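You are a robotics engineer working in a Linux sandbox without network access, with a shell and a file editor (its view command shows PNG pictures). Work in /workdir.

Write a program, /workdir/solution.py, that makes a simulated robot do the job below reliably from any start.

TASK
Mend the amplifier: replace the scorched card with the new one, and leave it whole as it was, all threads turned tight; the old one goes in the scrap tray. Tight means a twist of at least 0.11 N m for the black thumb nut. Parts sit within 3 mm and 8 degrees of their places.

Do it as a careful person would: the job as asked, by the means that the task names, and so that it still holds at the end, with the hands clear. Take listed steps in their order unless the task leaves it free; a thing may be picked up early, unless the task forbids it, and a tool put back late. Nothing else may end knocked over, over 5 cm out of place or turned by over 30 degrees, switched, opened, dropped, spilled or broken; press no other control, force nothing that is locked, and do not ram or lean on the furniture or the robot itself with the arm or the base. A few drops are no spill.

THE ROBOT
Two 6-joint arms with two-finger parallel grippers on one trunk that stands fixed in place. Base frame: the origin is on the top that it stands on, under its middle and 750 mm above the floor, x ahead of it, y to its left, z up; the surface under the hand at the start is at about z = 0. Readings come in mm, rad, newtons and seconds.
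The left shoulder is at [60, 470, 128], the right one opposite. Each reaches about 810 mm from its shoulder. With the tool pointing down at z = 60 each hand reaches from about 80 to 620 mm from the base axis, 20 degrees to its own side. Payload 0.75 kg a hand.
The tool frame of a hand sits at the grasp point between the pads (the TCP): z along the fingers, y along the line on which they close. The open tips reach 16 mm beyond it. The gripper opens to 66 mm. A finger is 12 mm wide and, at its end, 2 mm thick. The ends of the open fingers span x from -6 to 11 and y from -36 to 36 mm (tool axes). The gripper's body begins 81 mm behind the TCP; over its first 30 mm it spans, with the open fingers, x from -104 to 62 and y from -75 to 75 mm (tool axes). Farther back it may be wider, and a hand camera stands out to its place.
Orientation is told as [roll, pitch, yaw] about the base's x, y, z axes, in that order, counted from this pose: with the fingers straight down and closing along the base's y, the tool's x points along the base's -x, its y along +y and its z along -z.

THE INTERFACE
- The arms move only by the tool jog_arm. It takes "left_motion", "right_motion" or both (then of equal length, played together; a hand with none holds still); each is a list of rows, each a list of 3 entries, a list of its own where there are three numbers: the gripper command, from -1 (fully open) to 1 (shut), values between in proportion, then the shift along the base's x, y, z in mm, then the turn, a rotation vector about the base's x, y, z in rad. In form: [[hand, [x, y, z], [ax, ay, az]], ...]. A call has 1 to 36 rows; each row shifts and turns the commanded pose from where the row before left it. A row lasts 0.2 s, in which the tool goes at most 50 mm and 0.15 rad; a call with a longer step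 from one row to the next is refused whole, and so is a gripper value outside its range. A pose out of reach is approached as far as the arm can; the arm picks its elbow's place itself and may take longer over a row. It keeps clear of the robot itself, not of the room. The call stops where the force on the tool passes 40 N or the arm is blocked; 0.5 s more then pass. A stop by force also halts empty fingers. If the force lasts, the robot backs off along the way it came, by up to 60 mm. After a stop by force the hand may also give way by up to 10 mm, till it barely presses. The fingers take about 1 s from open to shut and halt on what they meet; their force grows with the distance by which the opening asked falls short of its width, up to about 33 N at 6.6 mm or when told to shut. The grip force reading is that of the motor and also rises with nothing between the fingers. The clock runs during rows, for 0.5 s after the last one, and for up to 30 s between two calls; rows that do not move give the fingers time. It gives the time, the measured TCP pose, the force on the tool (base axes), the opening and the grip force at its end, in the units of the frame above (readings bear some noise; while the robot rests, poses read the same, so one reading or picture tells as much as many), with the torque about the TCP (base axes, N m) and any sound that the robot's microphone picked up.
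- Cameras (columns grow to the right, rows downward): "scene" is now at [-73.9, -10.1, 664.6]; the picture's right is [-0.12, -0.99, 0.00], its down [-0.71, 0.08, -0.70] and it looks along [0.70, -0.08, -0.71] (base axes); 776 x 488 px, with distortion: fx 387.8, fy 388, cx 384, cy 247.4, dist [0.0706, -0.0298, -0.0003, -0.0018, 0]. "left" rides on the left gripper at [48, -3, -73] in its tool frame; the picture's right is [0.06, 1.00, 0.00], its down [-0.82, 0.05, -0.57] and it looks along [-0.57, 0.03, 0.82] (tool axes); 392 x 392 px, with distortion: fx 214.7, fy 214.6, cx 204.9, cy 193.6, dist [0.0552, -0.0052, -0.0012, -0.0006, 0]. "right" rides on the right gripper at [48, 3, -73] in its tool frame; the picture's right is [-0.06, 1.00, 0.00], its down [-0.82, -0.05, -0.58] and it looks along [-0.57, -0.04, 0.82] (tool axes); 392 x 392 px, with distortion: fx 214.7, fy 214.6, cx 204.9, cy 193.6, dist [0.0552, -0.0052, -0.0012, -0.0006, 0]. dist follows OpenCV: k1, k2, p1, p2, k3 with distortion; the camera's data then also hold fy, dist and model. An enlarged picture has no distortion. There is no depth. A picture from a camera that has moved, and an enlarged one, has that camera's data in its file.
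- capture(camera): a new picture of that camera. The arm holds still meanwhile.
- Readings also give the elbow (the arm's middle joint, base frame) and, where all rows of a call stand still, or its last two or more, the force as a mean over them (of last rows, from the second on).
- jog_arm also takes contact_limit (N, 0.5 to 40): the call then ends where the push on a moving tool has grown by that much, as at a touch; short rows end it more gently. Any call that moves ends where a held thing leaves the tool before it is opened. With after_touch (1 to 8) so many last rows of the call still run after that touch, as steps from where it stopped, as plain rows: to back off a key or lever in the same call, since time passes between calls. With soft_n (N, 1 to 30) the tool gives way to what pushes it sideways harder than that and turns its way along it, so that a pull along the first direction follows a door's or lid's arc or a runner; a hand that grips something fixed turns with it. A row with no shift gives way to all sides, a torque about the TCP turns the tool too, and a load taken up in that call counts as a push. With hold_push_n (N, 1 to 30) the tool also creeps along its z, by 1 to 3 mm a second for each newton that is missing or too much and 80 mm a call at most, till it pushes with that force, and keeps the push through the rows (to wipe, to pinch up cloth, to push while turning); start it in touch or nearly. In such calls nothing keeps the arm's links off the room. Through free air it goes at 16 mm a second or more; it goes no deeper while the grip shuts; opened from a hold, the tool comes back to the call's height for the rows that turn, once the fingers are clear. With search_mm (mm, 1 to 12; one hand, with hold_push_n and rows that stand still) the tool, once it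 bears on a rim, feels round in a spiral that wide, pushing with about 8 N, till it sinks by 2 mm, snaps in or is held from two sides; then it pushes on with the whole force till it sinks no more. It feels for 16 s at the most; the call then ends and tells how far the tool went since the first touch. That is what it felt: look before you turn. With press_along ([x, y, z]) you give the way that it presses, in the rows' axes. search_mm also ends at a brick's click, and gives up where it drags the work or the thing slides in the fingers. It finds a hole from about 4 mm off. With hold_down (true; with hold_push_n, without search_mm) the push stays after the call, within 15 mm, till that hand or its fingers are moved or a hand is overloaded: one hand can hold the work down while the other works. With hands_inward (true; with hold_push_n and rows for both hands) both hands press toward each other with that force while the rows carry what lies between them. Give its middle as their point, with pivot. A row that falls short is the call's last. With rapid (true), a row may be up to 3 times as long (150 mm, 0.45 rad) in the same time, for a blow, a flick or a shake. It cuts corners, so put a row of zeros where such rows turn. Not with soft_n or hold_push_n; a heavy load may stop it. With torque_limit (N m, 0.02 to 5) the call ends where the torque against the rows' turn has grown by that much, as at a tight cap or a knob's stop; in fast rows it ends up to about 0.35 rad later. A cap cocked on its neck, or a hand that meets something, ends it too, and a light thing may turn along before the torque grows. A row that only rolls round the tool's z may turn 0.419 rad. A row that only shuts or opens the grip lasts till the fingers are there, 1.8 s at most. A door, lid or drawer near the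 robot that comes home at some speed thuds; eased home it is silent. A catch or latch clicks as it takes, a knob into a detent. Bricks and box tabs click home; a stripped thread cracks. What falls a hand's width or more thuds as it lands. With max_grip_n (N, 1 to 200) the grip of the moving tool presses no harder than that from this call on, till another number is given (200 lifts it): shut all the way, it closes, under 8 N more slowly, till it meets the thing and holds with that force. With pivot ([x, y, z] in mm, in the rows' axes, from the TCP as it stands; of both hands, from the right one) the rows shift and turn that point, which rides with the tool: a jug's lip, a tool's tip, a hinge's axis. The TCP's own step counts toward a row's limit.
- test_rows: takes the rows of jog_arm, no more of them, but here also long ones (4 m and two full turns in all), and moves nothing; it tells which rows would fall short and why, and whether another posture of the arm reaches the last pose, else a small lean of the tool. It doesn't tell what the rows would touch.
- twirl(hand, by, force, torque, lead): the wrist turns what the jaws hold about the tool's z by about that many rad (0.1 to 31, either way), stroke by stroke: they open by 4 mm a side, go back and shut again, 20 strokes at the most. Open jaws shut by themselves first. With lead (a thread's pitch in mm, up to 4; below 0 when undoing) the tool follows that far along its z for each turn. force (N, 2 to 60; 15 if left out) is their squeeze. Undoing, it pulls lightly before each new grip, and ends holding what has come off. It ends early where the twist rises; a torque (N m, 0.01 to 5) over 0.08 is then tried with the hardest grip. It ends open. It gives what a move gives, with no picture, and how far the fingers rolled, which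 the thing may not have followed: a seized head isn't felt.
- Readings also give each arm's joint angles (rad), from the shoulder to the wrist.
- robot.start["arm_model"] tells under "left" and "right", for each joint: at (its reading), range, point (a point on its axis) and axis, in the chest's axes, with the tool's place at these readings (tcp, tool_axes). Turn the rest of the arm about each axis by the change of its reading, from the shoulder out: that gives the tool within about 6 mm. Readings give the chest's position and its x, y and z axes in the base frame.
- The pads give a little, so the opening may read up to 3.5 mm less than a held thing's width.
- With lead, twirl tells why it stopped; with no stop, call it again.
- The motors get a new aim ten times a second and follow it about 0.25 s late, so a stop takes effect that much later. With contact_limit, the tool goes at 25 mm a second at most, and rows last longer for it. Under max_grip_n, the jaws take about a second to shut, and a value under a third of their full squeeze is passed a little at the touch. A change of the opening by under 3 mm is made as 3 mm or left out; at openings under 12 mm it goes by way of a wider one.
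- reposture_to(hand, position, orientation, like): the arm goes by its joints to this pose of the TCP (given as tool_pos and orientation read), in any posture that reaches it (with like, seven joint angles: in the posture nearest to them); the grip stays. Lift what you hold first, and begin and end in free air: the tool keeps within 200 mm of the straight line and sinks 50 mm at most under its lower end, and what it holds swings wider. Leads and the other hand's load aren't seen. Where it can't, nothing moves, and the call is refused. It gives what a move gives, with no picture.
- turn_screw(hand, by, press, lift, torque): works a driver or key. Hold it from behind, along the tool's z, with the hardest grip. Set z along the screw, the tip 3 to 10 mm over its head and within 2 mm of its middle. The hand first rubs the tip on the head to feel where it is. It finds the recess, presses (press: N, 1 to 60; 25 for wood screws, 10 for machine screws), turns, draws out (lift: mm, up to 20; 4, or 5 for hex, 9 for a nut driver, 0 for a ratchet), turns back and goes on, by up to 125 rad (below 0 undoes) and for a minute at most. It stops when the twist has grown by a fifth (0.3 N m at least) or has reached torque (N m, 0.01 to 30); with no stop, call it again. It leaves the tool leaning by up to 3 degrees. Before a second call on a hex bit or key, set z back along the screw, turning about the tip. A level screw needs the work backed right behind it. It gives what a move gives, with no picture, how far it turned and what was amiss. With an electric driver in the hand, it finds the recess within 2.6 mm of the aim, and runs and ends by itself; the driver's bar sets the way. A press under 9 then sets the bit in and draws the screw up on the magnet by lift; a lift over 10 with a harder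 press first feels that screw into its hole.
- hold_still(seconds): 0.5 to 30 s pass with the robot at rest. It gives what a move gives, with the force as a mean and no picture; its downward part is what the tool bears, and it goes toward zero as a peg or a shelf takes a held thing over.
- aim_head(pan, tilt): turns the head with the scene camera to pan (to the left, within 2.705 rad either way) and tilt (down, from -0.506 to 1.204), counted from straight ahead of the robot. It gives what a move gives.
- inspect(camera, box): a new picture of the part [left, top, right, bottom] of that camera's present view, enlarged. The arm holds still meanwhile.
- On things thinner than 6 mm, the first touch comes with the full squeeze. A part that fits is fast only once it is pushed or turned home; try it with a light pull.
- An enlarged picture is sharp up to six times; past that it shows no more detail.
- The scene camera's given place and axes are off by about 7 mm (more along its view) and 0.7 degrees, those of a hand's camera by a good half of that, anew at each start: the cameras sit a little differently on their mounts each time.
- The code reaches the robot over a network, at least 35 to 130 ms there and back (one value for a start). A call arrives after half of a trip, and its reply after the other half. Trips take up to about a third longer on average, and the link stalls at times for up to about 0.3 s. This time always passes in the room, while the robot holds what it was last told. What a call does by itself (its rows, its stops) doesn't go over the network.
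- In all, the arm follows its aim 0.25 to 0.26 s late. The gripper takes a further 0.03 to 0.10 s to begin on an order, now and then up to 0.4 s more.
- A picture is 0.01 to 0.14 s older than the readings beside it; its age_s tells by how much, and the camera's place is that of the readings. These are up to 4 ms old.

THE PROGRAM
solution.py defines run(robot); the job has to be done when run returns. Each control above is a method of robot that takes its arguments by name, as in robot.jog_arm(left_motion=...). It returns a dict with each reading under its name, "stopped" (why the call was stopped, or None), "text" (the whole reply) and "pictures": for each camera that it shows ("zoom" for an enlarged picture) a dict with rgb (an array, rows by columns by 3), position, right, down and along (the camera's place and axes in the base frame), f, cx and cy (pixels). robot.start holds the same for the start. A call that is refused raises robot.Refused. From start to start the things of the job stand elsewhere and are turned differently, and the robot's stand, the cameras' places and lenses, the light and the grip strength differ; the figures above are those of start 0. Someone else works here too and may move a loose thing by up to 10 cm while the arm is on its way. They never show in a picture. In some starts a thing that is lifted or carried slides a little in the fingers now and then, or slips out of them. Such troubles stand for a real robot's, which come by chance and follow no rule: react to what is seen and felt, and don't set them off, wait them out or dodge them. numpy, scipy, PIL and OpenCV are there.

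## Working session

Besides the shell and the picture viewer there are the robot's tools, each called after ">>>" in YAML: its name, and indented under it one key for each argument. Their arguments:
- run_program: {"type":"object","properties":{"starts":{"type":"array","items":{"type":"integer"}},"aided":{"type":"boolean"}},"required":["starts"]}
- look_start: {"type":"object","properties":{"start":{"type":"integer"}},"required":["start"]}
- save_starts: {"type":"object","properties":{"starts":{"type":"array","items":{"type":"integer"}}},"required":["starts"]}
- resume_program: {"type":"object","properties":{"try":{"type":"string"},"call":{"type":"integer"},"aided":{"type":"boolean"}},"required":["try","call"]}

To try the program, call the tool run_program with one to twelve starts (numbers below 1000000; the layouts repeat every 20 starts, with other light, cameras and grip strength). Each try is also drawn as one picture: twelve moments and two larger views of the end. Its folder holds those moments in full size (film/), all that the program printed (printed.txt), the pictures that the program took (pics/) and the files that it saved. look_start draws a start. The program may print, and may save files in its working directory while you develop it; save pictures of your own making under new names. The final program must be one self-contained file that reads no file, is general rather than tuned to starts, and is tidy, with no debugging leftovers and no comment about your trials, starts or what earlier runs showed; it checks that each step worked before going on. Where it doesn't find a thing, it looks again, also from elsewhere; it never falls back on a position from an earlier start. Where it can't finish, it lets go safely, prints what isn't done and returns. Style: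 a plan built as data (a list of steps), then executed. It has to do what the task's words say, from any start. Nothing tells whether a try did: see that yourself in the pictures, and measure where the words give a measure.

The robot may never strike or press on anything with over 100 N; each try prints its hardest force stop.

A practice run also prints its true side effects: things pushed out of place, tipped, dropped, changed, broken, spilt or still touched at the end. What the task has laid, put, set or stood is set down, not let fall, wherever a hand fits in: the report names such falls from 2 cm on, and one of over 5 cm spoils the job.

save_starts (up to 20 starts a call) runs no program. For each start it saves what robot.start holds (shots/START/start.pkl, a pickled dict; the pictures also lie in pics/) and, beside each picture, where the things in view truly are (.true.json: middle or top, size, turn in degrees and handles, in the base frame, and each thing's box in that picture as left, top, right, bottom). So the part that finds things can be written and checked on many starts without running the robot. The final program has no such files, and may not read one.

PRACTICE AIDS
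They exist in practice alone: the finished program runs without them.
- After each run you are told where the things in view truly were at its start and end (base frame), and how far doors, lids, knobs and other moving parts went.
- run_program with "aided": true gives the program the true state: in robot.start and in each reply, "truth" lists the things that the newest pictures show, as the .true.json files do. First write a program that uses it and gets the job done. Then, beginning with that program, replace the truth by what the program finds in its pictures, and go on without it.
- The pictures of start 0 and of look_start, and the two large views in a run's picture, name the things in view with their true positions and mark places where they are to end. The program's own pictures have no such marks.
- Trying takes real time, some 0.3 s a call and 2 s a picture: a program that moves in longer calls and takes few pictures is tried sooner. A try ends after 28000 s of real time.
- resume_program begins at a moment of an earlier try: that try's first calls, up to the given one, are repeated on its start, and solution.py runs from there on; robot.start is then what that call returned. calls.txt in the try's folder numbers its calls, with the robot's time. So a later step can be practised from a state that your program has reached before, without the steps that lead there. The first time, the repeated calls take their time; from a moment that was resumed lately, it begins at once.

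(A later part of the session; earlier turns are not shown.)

```bash
cd /workdir && cat src/50_parts* src/70_plan*
```

```text
# --------------------------------------------------------------------- parts

NUTS = ("front left nut", "rear left nut", "front right nut", "rear right nut")


class Grip(NamedTuple):
    pose: np.ndarray              # of the tool, in the part's frame
    width: float                  # the fingers' gap on the part
    opening: float = 36           # the gap with which they go round it
    makeshift: bool = False       # it only serves to fetch the part from an awkward place


@dataclass(eq=False)
class Part:
    """A thing of the job: how it is seen, held and seated, and where it is now."""
    name: str
    look: Look
    grips: list                   # the one for its seat comes first
    turns: tuple = (0,)           # turns about its z that make no difference to it
    seat: np.ndarray = None       # its pose in the amplifier's frame
    lead: float = 0               # how far above its seat it first touches
    spots: tuple = ()             # places to put it aside at, from the amplifier, for a left hand
    room: tuple = ()              # half the size of the free patch that it needs there
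    lying: str = None             # the name under which it goes when it lies flat
    side: str = None              # the hand that deals with it
    seated: bool = False
    fallen: bool = False          # it may lie anyhow
    rise: float = 0               # how far above its seat it stands on its thread
    place: np.ndarray = None      # where its hand last knew it to stand loose, as read
    grip: Grip = None             # how its hand has taken it
    held: np.ndarray = None       # its pose in the tool's frame

    @property
    def period(self):
        """The least turn about its z that makes no difference to it."""
        return self.turns[1] if self.turns[1:] else 2 * np.pi

    @property
    def stand(self):
        """Its pose in the amplifier's frame while it is seated."""
        return shifted(self.seat, Z * self.rise)

    def stances(self, pose):
        """The poses in which to seek it at a place: after a fall, also on top of things or tilted."""
        level = [flat(*pose[:2, 3], z) for z in (4, 18, 68)]
        tilted = [flat(*pose[:2, 3], 4 + self.look.size * tilt, way) @ spin(X * tilt)
                  for tilt in (0.3, 0.6) for way in np.arange(4) * np.pi / 2]
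        return [pose, *level, *tilted] if self.fallen else [pose]

    def missed(self, words):
        """The trouble of not seeing it; from now on, a poorer likeness will do."""
        self.look = self.look._replace(share=max(self.look.share - 0.04, 0.36))
        return Trouble(f"the {self.name} {words}")


def pinch(height, yaw=0.0, pitch=0.0, depth=0.0, ahead=2.5):
    """A tool pose that has a point of its pads, at a depth beyond the TCP, over the origin."""
    return pointing_down((0, 0, height), yaw, pitch) @ frame((-ahead, 0, -depth))


def card_grips(yaws, width, opening, makeshift):
    """Grips on the fins of a lying card, upright and leant."""
    return [Grip(pinch(16 + 2.5 * abs(pitch), yaw, pitch, 12), width, opening, makeshift or pitch != 0)
            for pitch in (0, 0.3, -0.3, 0.6, -0.6) for yaw in yaws]


def make_parts():
    half_turn, quarter_turns = (0, np.pi), (0, np.pi / 2, -np.pi / 2)
    upright = dict(grips=[Grip(pinch(40, -np.pi / 2, 0.3), 17, 44)], seat=frame((0, -28, 12)), lead=8,
                   side="right")
    nut_grips = [Grip(pinch(19, ahead=1), 20.7),
                 *[Grip(pinch(9.5, 0, pitch, 10), 20.7, 36, True) for pitch in (0.5, -0.5)]]
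    across = card_grips((np.pi / 2, -np.pi / 2), 24, 46, True)
    front = [Grip(pinch(14, yaw, 0, 12), 59, 66) for yaw in half_turn] + across
    lying_grips = (card_grips(half_turn, 30.7, 52, False) + across
                   + [grip._replace(pose=FLIP @ grip.pose) for grip in front])
    parts = [
        Part(name, Look(NUT, "dark", (0, 0, 10), 11, 8, 0, 14, 0.004), nut_grips, quarter_turns,
             frame((*stud, 66)), 8, [(-116, y, 5) for y in range(30, 400, 60)], (13, 24), seated=True)
        for name, stud in zip(NUTS, STUDS)]
    parts += [
        Part("lid", Look(LID, "blue", (0, 0, 3), 80, 50, np.pi / 2, 60), [Grip(pinch(25), 13.5)],
             half_turn, frame((0, 0, 63)), 11,
             [(-240, 170, 0), (-240, 110, 0), (-70, 230, 5), (-70, 310, 5)], (70, 100), seated=True),
        Part("bar", Look(BAR, "yellow", (0, 0, 8), 14, 30, np.pi / 2, 40, 0.01),
             [Grip(pinch(19, -np.pi / 2, 0.3), 11.7)], half_turn, frame((0, -28, 51)), 9,
             [(x, y, 5) for y in (190, 310) for x in (-60, -110)], (22, 58), side="right", seated=True),
        Part("scorched card", Look(CARD_BODY, "dark", (0, 0, 20), 20, 20, np.pi, 40), **upright,
             lying="fallen card", seated=True),
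        Part("fallen card", Look(FALLEN_CARD, "dark", (5, 0, 15), 16, 14, np.pi / 2, 90, 0.06,
                                 (HALF_TURN,), 0.42), across, side="right"),
        Part("new card", Look(CARD_TOP, "green", (0, 0, 38), 20, 10, np.pi, 40, 0.04), **upright,
             lying="lying card"),
        Part("lying card", Look(LYING_CARD, "striped", (0, 0, 17), 11, 13, np.pi / 2, 60, 0.06,
                                (HALF_TURN, FLIP, FLIP @ HALF_TURN), 0.45), lying_grips,
             spots=[(x, y, 5) for y in (200, 290) for x in (-60, 0)], room=(45, 45), side="left"),
        Part("transformer", None, [Grip(pinch(0, np.pi / 2, 0.6, 16, -2.6), 0)],
             seat=frame((0, 51, 43.7)), side="left"),
        Part("scrap tray", Look(SCRAP_TRAY, "red", (0, 0, 12), 50, 45, 0.6, 45), upright["grips"],
             half_turn, side="right")]
    return {part.name: part for part in parts}
# ---------------------------------------------------------------------- plan

class Step(NamedTuple):
    words: str
    action: object
    part: str = None


PLAN = [
    Step("find the amplifier", Job.get_ready),
    *[step for nut in NUTS for step in (Step(f"undo the {nut}", Job.unscrew, nut),
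                                        Step(f"put the {nut} aside", Job.put_aside, nut))],
    Step("lift off the lid", Job.lift_off, "lid"),
    Step("put the lid aside", Job.put_aside, "lid"),
    Step("lift off the retainer bar", Job.lift_off, "bar"),
    Step("put the retainer bar aside", Job.put_aside, "bar"),
    Step("pull out the scorched card", Job.pull_out, "scorched card"),
    Step("put the scorched card in the scrap tray", Job.scrap, "scorched card"),
    Step("plug in the new card", Job.plug_in, "new card"),
    Step("put the retainer bar on", Job.put_on, "bar"),
    Step("put the lid on", Job.put_on, "lid"),
    *[step for nut in NUTS for step in (Step(f"start the {nut}", Job.start_thread, nut),
                                        Step(f"tighten the {nut}", Job.tighten, nut))],
    Step("stand clear and look the amplifier over", Job.stand_clear),
]
ATTEMPTS = 6


def perform(job, step, troubles):
    """Tries a step until it has worked; returns whether it has."""
    for attempt in range(ATTEMPTS):
        try:
            if attempt:
                job.recover()
            step.action(job, *[job.parts[step.part]] if step.part else [])
            return True
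        except troubles as trouble:
            print(f"Trouble while trying to {step.words}: {trouble}")
    return False


def run(robot):
    job, troubles = Job(robot), (Trouble, robot.Refused, ValueError, IndexError)
    for done, step in enumerate(PLAN):
        if not perform(job, step, troubles):
            print("Not done:", "; ".join(step.words for step in PLAN[done:]))
            try:
                job.give_up()
            except troubles as trouble:
                print("The hands could not be cleared:", trouble)
            return
    print("The amplifier is mended.")
```

```bash
cd /workdir && sed -n 1,330p src/60_job.py
```

```text
# ----------------------------------------------------------------------- job

TRAVEL = 130                                  # the TCP's height on its way from place to place
STROKE = 2 * WRIST_END
PITCH = 0.8 / (2 * np.pi)                     # of the studs' thread, in mm a rad
TIGHT = 0.14                                  # the growth in twist that ends the tightening
THREAD = 5.0                                  # how far a nut rises until it is free
HANDOVER = frame((200, 0, 150), turn(Z * np.pi / 2) @ turn(-Y * np.pi / 4)) @ frame((0, 0, -30))
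PATCHES = [(20, 190), (190, 60), (20, 400), (-200, 170), (20, -100), (-200, -100), (190, 300)]
LOOKOUTS = [(130, 50), (130, -70), (80, 200), (-70, 190), (0, 340), (-140, 40), (-140, -90),
            (-240, 170)]
PROBES = [(0, 0), (1.4, 0), (-1.4, 0), (0, 1.4), (0, -1.4)]


class Hands:
    """What the robot knows of the bench, and the moves that the steps have in common."""

    def __init__(self, robot):
        self.link = Link(robot)
        self.arms = self.link.arms
        self.parts = make_parts()
        self.amp = None           # the amplifier's pose
        self.head = None          # a picture of the scene camera, with its true pose

    def amplifier(self):
        """The amplifier's shape as it is now."""
        closed = self.parts["lid"].seated
        shape = Shape() if closed else CASE
        for part in self.parts.values():
            if part.seated and closed == (part.seat[2, 3] > 60):
                shape = shape.plus(part.look.shape, part.stand)
        return shape

    def overview(self, point=None, radius=None):
        """A picture of the scene camera, whole or round a point."""
        eye = self.head.pose
        box = None if point is None else self.head.box_around(carry(inv(eye), point), radius)
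        view = self.link.view("scene", box)
        view.pose = eye
        return view

    def relocate(self):
        """Looks with the scene camera where the amplifier is now; returns whether it is seen."""
        view = self.overview(self.amp[:3, 3], 230)
        shape, pose = self.amplifier(), self.amp
        for across, around in ((50, 0.2), (10, 0.05)):
            fit = locate([view], shape, inv(view.pose) @ pose,
                         (across, across, 2, 0.01, 0.01, around), (0, 0, 60), 6)
            pose = view.pose @ fit.pose
            pose = flat(*pose[:2, 3], 0, yaw_of(pose))
        if fit.share > 0.5:
            self.amp = pose
        return fit.share > 0.5

    def hand_view(self, arm, point=None, radius=None, of=None):
        """A picture of a hand's camera, which knows what the hand's load hides."""
        view = arm.view(point, radius)
        view.solids = [(inv(arm.mount) @ part.held, part.look.shape.boxes)
                       for part in self.parts.values()
                       if part.side == arm.side and part.held is not None and part is not of]
        return view

    def fix(self, arm, doubt=4):
        """Corrects the arm's pose by where its camera sees the amplifier."""
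        view = self.hand_view(arm)
        pivot = carry(inv(self.amp), at_height(arm.pose, 65)[:3, 3])
        fit = locate([view], self.amplifier(), inv(view.pose) @ self.amp,
                     (doubt, doubt, 2 + doubt / 3, 0.04, 0.04, 0.04), pivot)
        if fit.share < 0.35 or fit.matched < 40:
            raise Trouble("the amplifier isn't where it was")
        arm.correct(self.amp @ inv(fit.pose) @ inv(arm.mount))

    def sight(self, part, pose, across, up):
        """The part's pose as its hand sees it, near a given one."""
        look = part.look
        size = norm(look.shape.arrays[0] - look.blob).max()
        view = self.hand_view(self.arms[part.side], carry(pose, look.blob), size + 12, part)
        doubt = (across, across, up, look.tilt, look.tilt, min(look.swing + 0.004, 0.04))
        fit, *twins = [locate([view], look.shape, inv(view.pose) @ pose @ twin, doubt, look.blob)
                       for twin in (frame(), *look.twins)]
        fit = max([fit] + [twin for twin in twins if twin.score > 1.08 * fit.score],
                  key=lambda fit: fit.score)
        if not is_good(fit, look):
            raise part.missed("isn't seen where it should be")
        return view.pose @ fit.pose

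    def gauge(self, part):
        """Measures how the part sits in the hand."""
        self.check_hold(part)
        tool = self.arms[part.side].pose
        part.held = inv(tool) @ self.sight(part, tool @ part.held, 2, 2)

    def holds(self, part):
        return part.held is not None and abs(self.arms[part.side].gap - part.grip.width) < 2.5

    def check_hold(self, part):
        if not self.holds(part):
            raise Trouble(f"the {part.name} isn't in the hand")

    def go_home(self, arm):
        if not arm.busy and norm(arm.pose[:3, 3] - arm.home[:3, 3]) > 40:
            arm.travel(arm.home, TRAVEL + 20)

    def arm_for(self, part):
        """The part's arm, with the other one out of its way."""
        if part.side is None:
            part.side = "left" if (self.amp @ part.seat)[1, 3] > 0 else "right"
        self.go_home(self.arms["right" if part.side == "left" else "left"])
        return self.arms[part.side]

    def awkwardness(self, part, tool, opening):
        """How badly a tool pose suits the reach of the part's arm and the amplifier's bulk."""
        arm, half = self.arms[part.side], opening / 2
        outline = carry(inv(self.amp) @ tool, [(x, side * y, z) for side in (-1, 1) for x, y, z in (
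            (-6, half + 3, 16), (11, half + 3, 16), (-10, half + 12, -5), (14, half + 12, -5),
            (-12, half + 20, -25), (17, half + 20, -25), (-20, half + 32, -50), (20, half + 32, -50),
            (-104, 75, -81), (62, 75, -81), (-104, 0, -81), (62, 0, -60))])
        slack = min(*arm.slack(tool), *arm.slack(backed(tool, 28)))
        inside = np.min([72, 99, 78] - abs(outline), axis=1)
        if not self.parts["lid"].seated and self.is_at_amplifier(tool):
            inside = np.minimum(inside, np.max(abs(outline[:, :2]) - [58, 80], axis=1))
        outward = tool[:3, 0] @ (arm.chain.points[0] - tool[:3, 3]) / 600
        return 20 * (slack < 0) - 4 * min(slack, 0.3) + np.maximum(inside, 0).sum() + 0.3 * outward

    def best_grip(self, part, pose):
        """The part's pose, turned as makes no difference to it, and the handiest grip on it."""
        choices = []
        for grip, angle in itertools.product(part.grips, part.turns):
            turned = pose @ spin(Z * angle)
            tool = turned @ grip.pose
            if tool[2, 2] < 0:
                choices.append((self.awkwardness(part, tool, grip.opening) + 3 * grip.makeshift
                                + 6 * np.arccos(min(-tool[2, 2], 1)) + abs(angle), turned, grip))
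        return min(choices, key=lambda choice: choice[0])[1:]

    def handiest(self, part, spot):
        """The pose in which the held part is best set down on a spot, with the same side up."""
        turns = part.turns if part.turns[1:] else np.arange(-1, 3) * np.pi / 2
        flip = FLIP if (self.arms[part.side].pose @ part.held)[2, 2] < 0 else frame()
        angle = min(turns, key=lambda angle: abs(angle) + self.awkwardness(
            part, spot @ spin(Z * angle) @ flip @ inv(part.held), part.grip.opening))
        return spot @ spin(Z * angle) @ flip

    def nearest_grip(self, part, pose):
        """The grip on the part that the hand is lined up with."""
        seen = inv(self.arms[part.side].pose) @ pose
        return min(part.grips, key=lambda grip: norm(turn_of(seen @ grip.pose)))

    def is_at_amplifier(self, pose):
        return np.all(abs((inv(self.amp) @ pose)[:2, 3]) < (70, 100))

    def loose(self, part, view, stances, radius):
        """The poses at which a picture shows the part, rather than one of its like."""
        taken = [self.amp @ other.seat if other.seated else self.arms[other.side].as_true(other.place)
                 for other in self.parts.values() if other.name in NUTS and other is not part
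                 and part.name in NUTS]
        floor = 50 if self.parts["lid"].seated else -10
        return [pose for pose in recognise(view, part.look, stances, radius, 6 if taken else 4)
                if (pose[2, 3] > floor or not self.is_at_amplifier(pose))
                and all(norm(pose[:2, 3] - other[:2, 3]) > 19 for other in taken)]

    def hints(self, part):
        """Poses near which a loose part may stand, the likeliest first."""
        arm = self.arms[part.side]
        patches = [[self.amp @ frame((x, arm.sign * y, 4))] for x, y in PATCHES]
        if part.place is not None:
            patches.insert(0, part.stances(arm.as_true(part.place)))
            yield patches[0][0]
        for stances in patches:
            self.go_home(arm)
            yield from self.loose(part, self.overview(stances[0][:3, 3], 170), stances, 170)[:1]
        for x, y in LOOKOUTS:
            patch = self.amp @ frame((x, arm.sign * y, 4))
            arm.travel(arm.reachable(pointing_down(patch[:3, 3] + (-10, 0, TRAVEL + 30))), TRAVEL + 30)
            yield from self.loose(part, self.hand_view(arm), [patch], 130)[:1]

    def find(self, part):
        """Brings the part's hand over it, wherever it stands loose, and returns its pose."""
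        arm = self.arm_for(part)
        for pose in self.hints(part):
            for _ in range(3):
                hint, grip = self.best_grip(part, pose)
                tool = hint @ grip.pose
                way = max(TRAVEL + part.look.size - 10 - tool[2, 3], 70) / -tool[2, 2]
                arm.travel(arm.reachable(backed(tool, way)), TRAVEL)
                view = self.hand_view(arm, carry(hint, part.look.blob), 100 + part.look.size)
                poses = self.loose(part, view, part.stances(hint), 120)
                if not poses:
                    break
                pose = min(poses, key=lambda found: norm(found[:2, 3] - hint[:2, 3]) // 20)
                part.place, miss = arm.as_read(pose), difference(hint, pose)
                if norm(miss[:3]) < 25 and norm([*miss[3:5], wrap(miss[5], part.period)]) < 0.4:
                    return pose
        part.fallen = True
        raise part.missed("is nowhere to be seen")

    def close_on(self, part, pose, grip):
        """Goes the last way to a grip on the part and shuts the fingers."""
        arm = self.arms[part.side]
        arm.move(pose @ grip.pose, 7)
        arm.settle(pose @ grip.pose, FAIR)
        arm.jaws(0)
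        part.grip, part.held = grip, inv(arm.pose) @ pose
        part.seated = part.seated and arm.gap > 3
        self.check_hold(part)

    def let_go(self, part):
        """Opens the fingers and draws them clear."""
        arm = self.arms[part.side]
        arm.jaws(part.grip.opening)
        part.held, part.fallen = None, False
        arm.move(shifted(arm.pose, Z * 20), 10)

    def pick_up(self, part):
        """The arm that holds the loose part; picks it up if it is not in the hand."""
        arm = self.arm_for(part)
        if not self.holds(part):
            self.note_loss(part)
            arm.open_to(part.grips[0].opening)
            pose, grip = self.best_grip(part, self.find(part))
            arm.open_to(grip.opening)
            arm.travel(backed(pose @ grip.pose, 28), TRAVEL)
            pose = self.sight(part, pose, 4, 2)
            arm.move(backed(pose @ self.nearest_grip(part, pose).pose, 12), 8)
            pose = self.sight(part, pose, 2, 1)
            grip = self.nearest_grip(part, pose)
            arm.open_to(grip.opening)
            self.close_on(part, pose, grip)
            arm.move(backed(arm.pose, 26), 7, free=False)
            self.gauge(part)
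        return arm

    def hold(self, part):
        """The arm that holds the loose part in a grip that is fit for work."""
        self.pick_up(part)
        if part.grip.makeshift:
            self.put_aside(part)
        return self.pick_up(part)

    def over_seat(self, part, goal):
        """Brings the part's hand just over a pose at the amplifier, looking as it comes down."""
        arm = self.arm_for(part)
        arm.travel(arm.reachable(at_height(goal, TRAVEL)), TRAVEL)
        self.fix(arm, 8)
        arm.move(goal, 15)
        self.fix(arm)
        return arm

    def seat_of(self, part):
        """The pose of the part's seat; for a nut, turned so that the camera looks inward."""
        x, y = part.seat[:2, 3]
        return self.amp @ part.seat @ spin(Z * np.arctan2(-y, -x) * (part.name in NUTS))

    def grasp(self, part, wrist=None):
        """Takes hold of a seated part; of a nut, with the wrist at an angle."""
        seat, grip = shifted(self.seat_of(part), Z * part.rise / 2), part.grips[0]
        self.arm_for(part).open_to(grip.opening)
        arm = self.over_seat(part, shifted(seat @ grip.pose, Z * 18))
        if wrist is not None:
            arm.glide(arm.turning_wrist(wrist))
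            seat = flat(*seat[:3, 3], heading(arm.pose))
        self.close_on(part, seat, grip)
        return arm

    def rises(self, arm, lift, pace=4):
        """Lifts the hand a little; whether it has followed or is held back."""
        start = arm.pose
        for extra in (0, 2):
            arm.move(shifted(start, Z * (lift + extra)), pace, free=False)
            if arm.pose[2, 3] - start[2, 3] > max(lift / 2, lift - 6):
                return True
        return False

    def set_down(self, part, spot):
        """Lowers the held part onto a spot until that bears it, and lets go."""
        arm, goal = self.arms[part.side], spot @ inv(part.held)
        if norm(arm.pose[:2, 3] - goal[:2, 3]) > 15:
            arm.travel(shifted(goal, Z * 14), TRAVEL)
        else:
            arm.move(shifted(goal, Z * 14), 15)
        self.check_hold(part)
        for depth in (4, 8, 12, 16):
            arm.move(shifted(goal, -Z * depth), 4, free=False)
            if arm.pose[2, 3] > goal[2, 3] - depth + 2.5:
                break
        part.place = arm.as_read(arm.pose @ part.held)
        self.let_go(part)

    def put_aside(self, part):
        """Sees to it that the part stands loose, away from the amplifier."""
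        if part.held is None and not part.fallen:
            self.find(part)
            return
        arm, view = self.pick_up(part), self.overview()
        for x, y, z in part.spots:
            spot = self.amp @ frame((x, arm.sign * y, z))
            if is_plain(view, spot, *part.room):
                self.set_down(part, self.handiest(part, spot))
                self.sight(part, arm.as_true(part.place), 3, 1)
                return
        raise Trouble(f"there is no room for the {part.name}")

    def height(self, part):
        """How far the held part is above its seat."""
        return (self.arms[part.side].pose @ part.held)[2, 3] - part.seat[2, 3]

    def aim(self, part, height, probe=(0, 0)):
        """The tool pose that has the held part so far over its seat."""
        return shifted(self.seat_of(part), (*probe, height)) @ inv(part.held)

    def engage(self, part):
        """Lowers the held part onto its pins or into its socket; returns where it went in."""
        arm = self.arms[part.side]
        for probe in PROBES:
            above = self.aim(part, part.lead + 2, probe)
            arm.move(above, 5)
            arm.settle(above, FINE)
            arm.move(self.aim(part, part.lead - 7, probe), 2.5, free=False)
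            if self.height(part) > part.lead - 4:
                arm.rub(6)
            if self.height(part) < part.lead - 4:
                return probe
            self.rises(arm, 5)
        raise Trouble(f"the {part.name} doesn't go onto its seat")

    def looks_seated(self, part, tolerance):
        """Looks, from other places too if need be, whether the part is down on its seat."""
        arm, seat = self.arms[part.side], self.amp @ part.seat
        for shift in ((0, 0, 0), (-8, 8, 10), (16, -16, 10)):
            if any(shift):
```

```bash
cd /workdir && sed -n 330,620p src/60_job.py
```

```text
            if any(shift):
                arm.move(arm.reachable(shifted(arm.pose, shift)), 10)
                self.fix(arm)
            with contextlib.suppress(Trouble):
                if self.sight(part, seat, 0.8, 4)[2, 3] - seat[2, 3] < tolerance:
                    return True
        return False

    def note_loss(self, part):
        """Takes note that the part is no longer held, and of where it has most likely come down."""
        if part.held is not None and not part.seated:
            pose = self.arms[part.side].pose @ part.held
            level = part.seat[2, 3] if part.seat is not None and self.is_at_amplifier(pose) else 4
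            lying = self.parts[part.lying or part.name]
            lying.place = self.arms[lying.side].as_read(flat(*pose[:2, 3], level, yaw_of(pose)))
            lying.fallen = True
        part.held = None


class Job(Hands):
    """The steps. Each can be begun again after a trouble."""

    def get_ready(self):
        for arm in self.arms.values():
            arm.reposture(arm.home)
        look = Look(self.amplifier(), "blue", (0, 0, 66), 80, 50, np.pi / 2, 120)
        for pan in (0, 0.4, -0.4):
            self.link.call("aim_head", pan=pan, tilt=0.95)
            self.head, ahead = self.link.view("scene"), flat(340, 450 * pan, 0)
            poses = recognise(self.overview(ahead[:3, 3], 260), look, [ahead], 220, up=8)
            if poses:
                break
        else:
            raise Trouble("the amplifier is nowhere to be seen")
        self.amp = flat(*poses[0][:2, 3], 0, yaw_of(poses[0]))
        self.head.pose = self.amp @ inv(poses[0]) @ self.head.pose
        for arm in self.arms.values():
            for x, y in ((-120, 320), (-180, 260), (-60, 360)):
                arm.travel(pointing_down(carry(self.amp, (x, arm.sign * y, 150))), 150)
                if arm.calibrate():
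                    break
            else:
                raise Trouble("the fingertips don't stand out in the picture")
            arm.travel(pointing_down(carry(self.amp, (-30, arm.sign * 70, 160))), 160)
            self.fix(arm, 16)
            self.go_home(arm)

    def unscrew(self, nut):
        if not nut.seated:
            return
        arm = self.grasp(nut, WRIST_END)
        rows = arm.rolling(-1, 0.12) + arm.rolling(1 - STROKE)
        while nut.rise < 2 * THREAD:
            arm.glide(rows)
            self.check_hold(nut)
            nut.rise += PITCH * STROKE
            if nut.rise > THREAD:
                nut.held = inv(arm.pose) @ flat(*(self.amp @ nut.seat)[:2, 3], nut.seat[2, 3] + THREAD,
                                                heading(arm.pose))
                start = arm.pose
                if self.rises(arm, 5) and (arm.read("force")[2] > -10 or nut.rise > 1.5 * THREAD):
                    nut.seated = False
                    self.rises(arm, 10)
                    return
                arm.move(start, 4, free=False)
                arm.glide(arm.turning_wrist(-WRIST_END))
            rows = (arm.gripping(31) + arm.rows(shifted(arm.command, Z * PITCH * STROKE))
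                    + arm.rolling(STROKE) + arm.gripping(0) + arm.rolling(-STROKE))
        raise Trouble(f"the {nut.name} doesn't come off")

    def lift_off(self, part):
        if part.seated:
            arm = self.grasp(part)
            part.seated = False
            if not self.rises(arm, part.lead + 8):
                part.seated = True
                raise Trouble(f"the {part.name} doesn't come off")
            self.check_hold(part)

    def pull_out(self, card):
        """The left hand holds the amplifier down by its transformer while the right one pulls."""
        if not card.seated:
            return
        rest = self.parts["transformer"]
        goal = self.amp @ rest.seat @ rest.grips[0].pose
        self.arm_for(rest).jaws(0)
        helper = self.over_seat(rest, shifted(goal, Z * 12))
        helper.move(shifted(goal, -Z * 4), 4, free=False)
        helper.push(helper.pose, -Z * 22)
        helper.busy = True
        arm = self.grasp(card)
        start = arm.pose
        for force in (*range(3, 25, 2), *range(25, 38)):
            arm.push(at_height(start, arm.pose[2, 3] + 0.5), Z * force)
            if self.height(card) > card.lead:
                break
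        self.check_hold(card)
        self.fix(arm)
        if self.height(card) < card.lead - 3:
            raise Trouble("the card doesn't come out of its socket")
        card.seated = helper.busy = False
        arm.move(self.aim(card, max(45, self.height(card))), 8, free=False)
        helper.move(shifted(helper.pose, (0, 10, 30)), 8, free=False)

    def scrap(self, card):
        fallen, tray = self.parts[card.lying], self.parts["scrap tray"]
        if not self.holds(card):
            self.note_loss(card)
            card = fallen
        arm = self.pick_up(card)
        pose = self.best_grip(tray, self.find(tray))[0]
        spot = self.handiest(card, flat(*pose[:2, 3], 50, yaw_of(pose)))
        arm.travel(spot @ inv(card.held), TRAVEL)
        pose = self.sight(tray, pose, 5, 2)
        self.set_down(card, flat(*pose[:2, 3], 9, yaw_of(spot)))
        arm.move(shifted(arm.pose, Z * 40))
        view = arm.view()
        floor = view.project(carry(inv(view.pose), grid(pose @ frame((0, 0, 12)), 40, 52, 2)))
        dark = (sample(view.tone("red", 1), floor) < 25) & (sample(view.hidden, floor) < 0.5)
        if dark.sum() < 100:
            fallen.place, fallen.fallen = card.place, True
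            raise Trouble("the scorched card isn't in the scrap tray")

    def hand_over(self, card):
        """The left hand picks the new card up as it lies, and the right takes it by its top."""
        lying, taker = self.parts[card.lying], self.arms[card.side]
        giver, by_front = self.hold(lying), lying.held[2, 2] > 0
        giver.travel(HANDOVER @ spin(Z * np.pi * by_front) @ inv(lying.held @ LYING), 160)
        self.gauge(lying)
        pose = giver.pose @ lying.held @ LYING
        taker.open_to(card.grips[0].opening)
        taker.travel(backed(pose @ card.grips[0].pose, 45), 190)
        pose = self.sight(card, pose, 5, 4)
        taker.move(backed(pose @ card.grips[0].pose, 20), 10)
        pose = self.sight(card, pose, 2, 2)
        self.close_on(card, pose, card.grips[0])
        giver.jaws(66)
        lying.held = None
        giver.move(backed(giver.pose, 70))
        self.gauge(card)

    def plug_in(self, card):
        arm = self.arms[card.side]
        if card.seated:
            self.grasp(card)
        else:
            if not self.holds(card):
                self.note_loss(card)
                self.hand_over(card)
            self.over_seat(card, self.aim(card, card.lead + 12))
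            self.gauge(card)
            arm.move(self.aim(card, card.lead + 3), 8)
            self.fix(arm)
            self.link.heard = ""
            self.engage(card)
        for force in range(5, 31, 2):
            arm.push(shifted(arm.pose, -Z * 0.5), -Z * force)
            if "snap" in self.link.heard:
                break
        else:
            if self.rises(arm, 5):
                card.seated = False
                raise Trouble("the card doesn't snap home")
        card.seated = True
        self.let_go(card)
        if not self.looks_seated(card, 2):
            self.link.heard = ""
            raise Trouble("the card stands too high")

    def put_on(self, part):
        """Lowers the bar onto its pins or the lid onto its studs."""
        arm = self.arm_for(part)
        self.lift_off(part)
        if part.name == "lid":
            if part.held is not None or part.fallen:
                self.put_aside(part)
            self.over_seat(part, shifted(self.amp @ part.seat @ part.grips[0].pose, Z * 13))
            self.hold(part)
            arm.travel(self.aim(part, part.lead + 6), TRAVEL)
        else:
            self.hold(part)
            self.over_seat(part, self.aim(part, part.lead + 5))
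        self.gauge(part)
        arm.move(self.aim(part, -4, self.engage(part)), 3, free=False)
        if self.height(part) > 2.5:
            raise Trouble(f"the {part.name} doesn't go all the way down")
        part.seated = True
        self.let_go(part)
        if not self.looks_seated(part, 3):
            raise Trouble(f"the {part.name} doesn't sit right")

    def start_thread(self, nut):
        """Presses the nut lightly on its stud and turns it, until it has sunk into the thread."""
        if nut.seated:
            return
        self.hold(nut)
        arm = self.over_seat(nut, self.aim(nut, nut.lead + 8))
        self.gauge(nut)
        stud = (self.amp @ nut.seat)[:3, 3]
        arm.glide(arm.turning_wrist(-WRIST_END))
        for probe in PROBES:
            arm.glide(arm.turning_wrist(0.8 - WRIST_END))
            above = pointing_down(stud + (*probe, nut.lead + 1.5), heading(arm.pose))
            above = above @ frame(-nut.held[:3, 3])
            arm.move(above, 5)
            arm.settle(above, FINE)
            arm.move(shifted(above, -Z * 8), 3, free=False)
            if self.height(nut) > THREAD + 0.6:
                arm.rub(4)
            nut.seated, nut.rise = True, THREAD - PITCH * (STROKE - 0.8)
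            arm.glide(arm.rolling(WRIST_END - arm.joints[5]))
            if self.height(nut) < THREAD + 0.6:
                self.let_go(nut)
                return
            arm.glide(arm.turning_wrist(-WRIST_END))
            nut.seated = False
            arm.move(above, 4, free=False)
            self.gauge(nut)
        raise Trouble(f"the {nut.name} doesn't take the thread")

    def run_down(self, nut):
        """Turns the nut, slowly near its seat, till it stops even in a fresh grip, if it does."""
        arm = self.grasp(nut, -WRIST_END)
        while nut.rise > -THREAD / 2:
            start = arm.joints[5]
            rate = 0.418 if nut.rise > PITCH * STROKE else 0.17
            stopped = arm.send(arm.rolling(WRIST_END - start, rate), torque_limit=0.06)
            nut.rise -= PITCH * (arm.joints[5] - start)
            if stopped:
                arm.glide(arm.easing() + arm.gripping(31) + arm.rolling(-arm.joints[5])
                          + arm.gripping(0) + arm.rolling(-0.8, 0.12))
                self.check_hold(nut)
                stopped = arm.send(arm.rolling(2.4, 0.15), torque_limit=TIGHT)
                nut.rise -= PITCH * arm.joints[5]
                if stopped and "torque" in stopped:
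                    return True
            arm.glide(arm.gripping(31) + arm.rolling(-WRIST_END - arm.joints[5]) + arm.gripping(0))
            self.check_hold(nut)
        return False

    def tighten(self, nut):
        self.start_thread(nut)
        tight, arm = self.run_down(nut), self.arms[nut.side]
        self.let_go(nut)
        arm.reposture(arm.reachable(at_height(self.seat_of(nut) @ nut.grips[0].pose, 112)))
        self.fix(arm)
        if not (tight and nut.rise < THREAD / 3 and self.looks_seated(nut, THREAD)):
            nut.rise = max(nut.rise, 0)
            self.unscrew(nut)
            raise Trouble(f"the {nut.name} doesn't run down on its thread")
        nut.rise = 0

    def stand_clear(self):
        for arm in self.arms.values():
            self.go_home(arm)
        if not self.relocate():
            raise Trouble("the amplifier doesn't look whole")

    def recover(self):
        """Takes the hands out of the work, with what they hold loose, and looks afresh."""
        loads = {}
        for part in self.parts.values():
            if part.seated and part.held is not None and self.height(part) > part.lead:
                part.seated = False
            if self.holds(part) and not part.seated:
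                loads[part.side], part.grip = part, part.grip._replace(makeshift=True)
            else:
                self.note_loss(part)
        for arm in sorted(self.arms.values(), key=lambda arm: (arm.side in loads, arm.busy)):
            arm.busy = False
            if arm.side not in loads:
                arm.jaws(max(arm.gap + 8, 36) if arm.grip > 0 else arm.gap)
                arm.move(arm.reachable(backed(arm.pose, 25)), 8, free=False)
            arm.move(arm.reachable(at_height(arm.pose, max(arm.pose[2, 3], TRAVEL + 20))), 15,
                     free=False)
            self.go_home(arm)
            arm.reposture(arm.home)
        if self.amp is not None:
            self.relocate()

    def give_up(self):
        """Sets down what the hands hold, and takes them out of the work."""
        self.recover()
        for part in self.parts.values():
            if self.holds(part):
                arm = self.arms[part.side]
                self.set_down(part, self.amp @ frame((-70, arm.sign * 310, 5)))
                self.go_home(arm)
```

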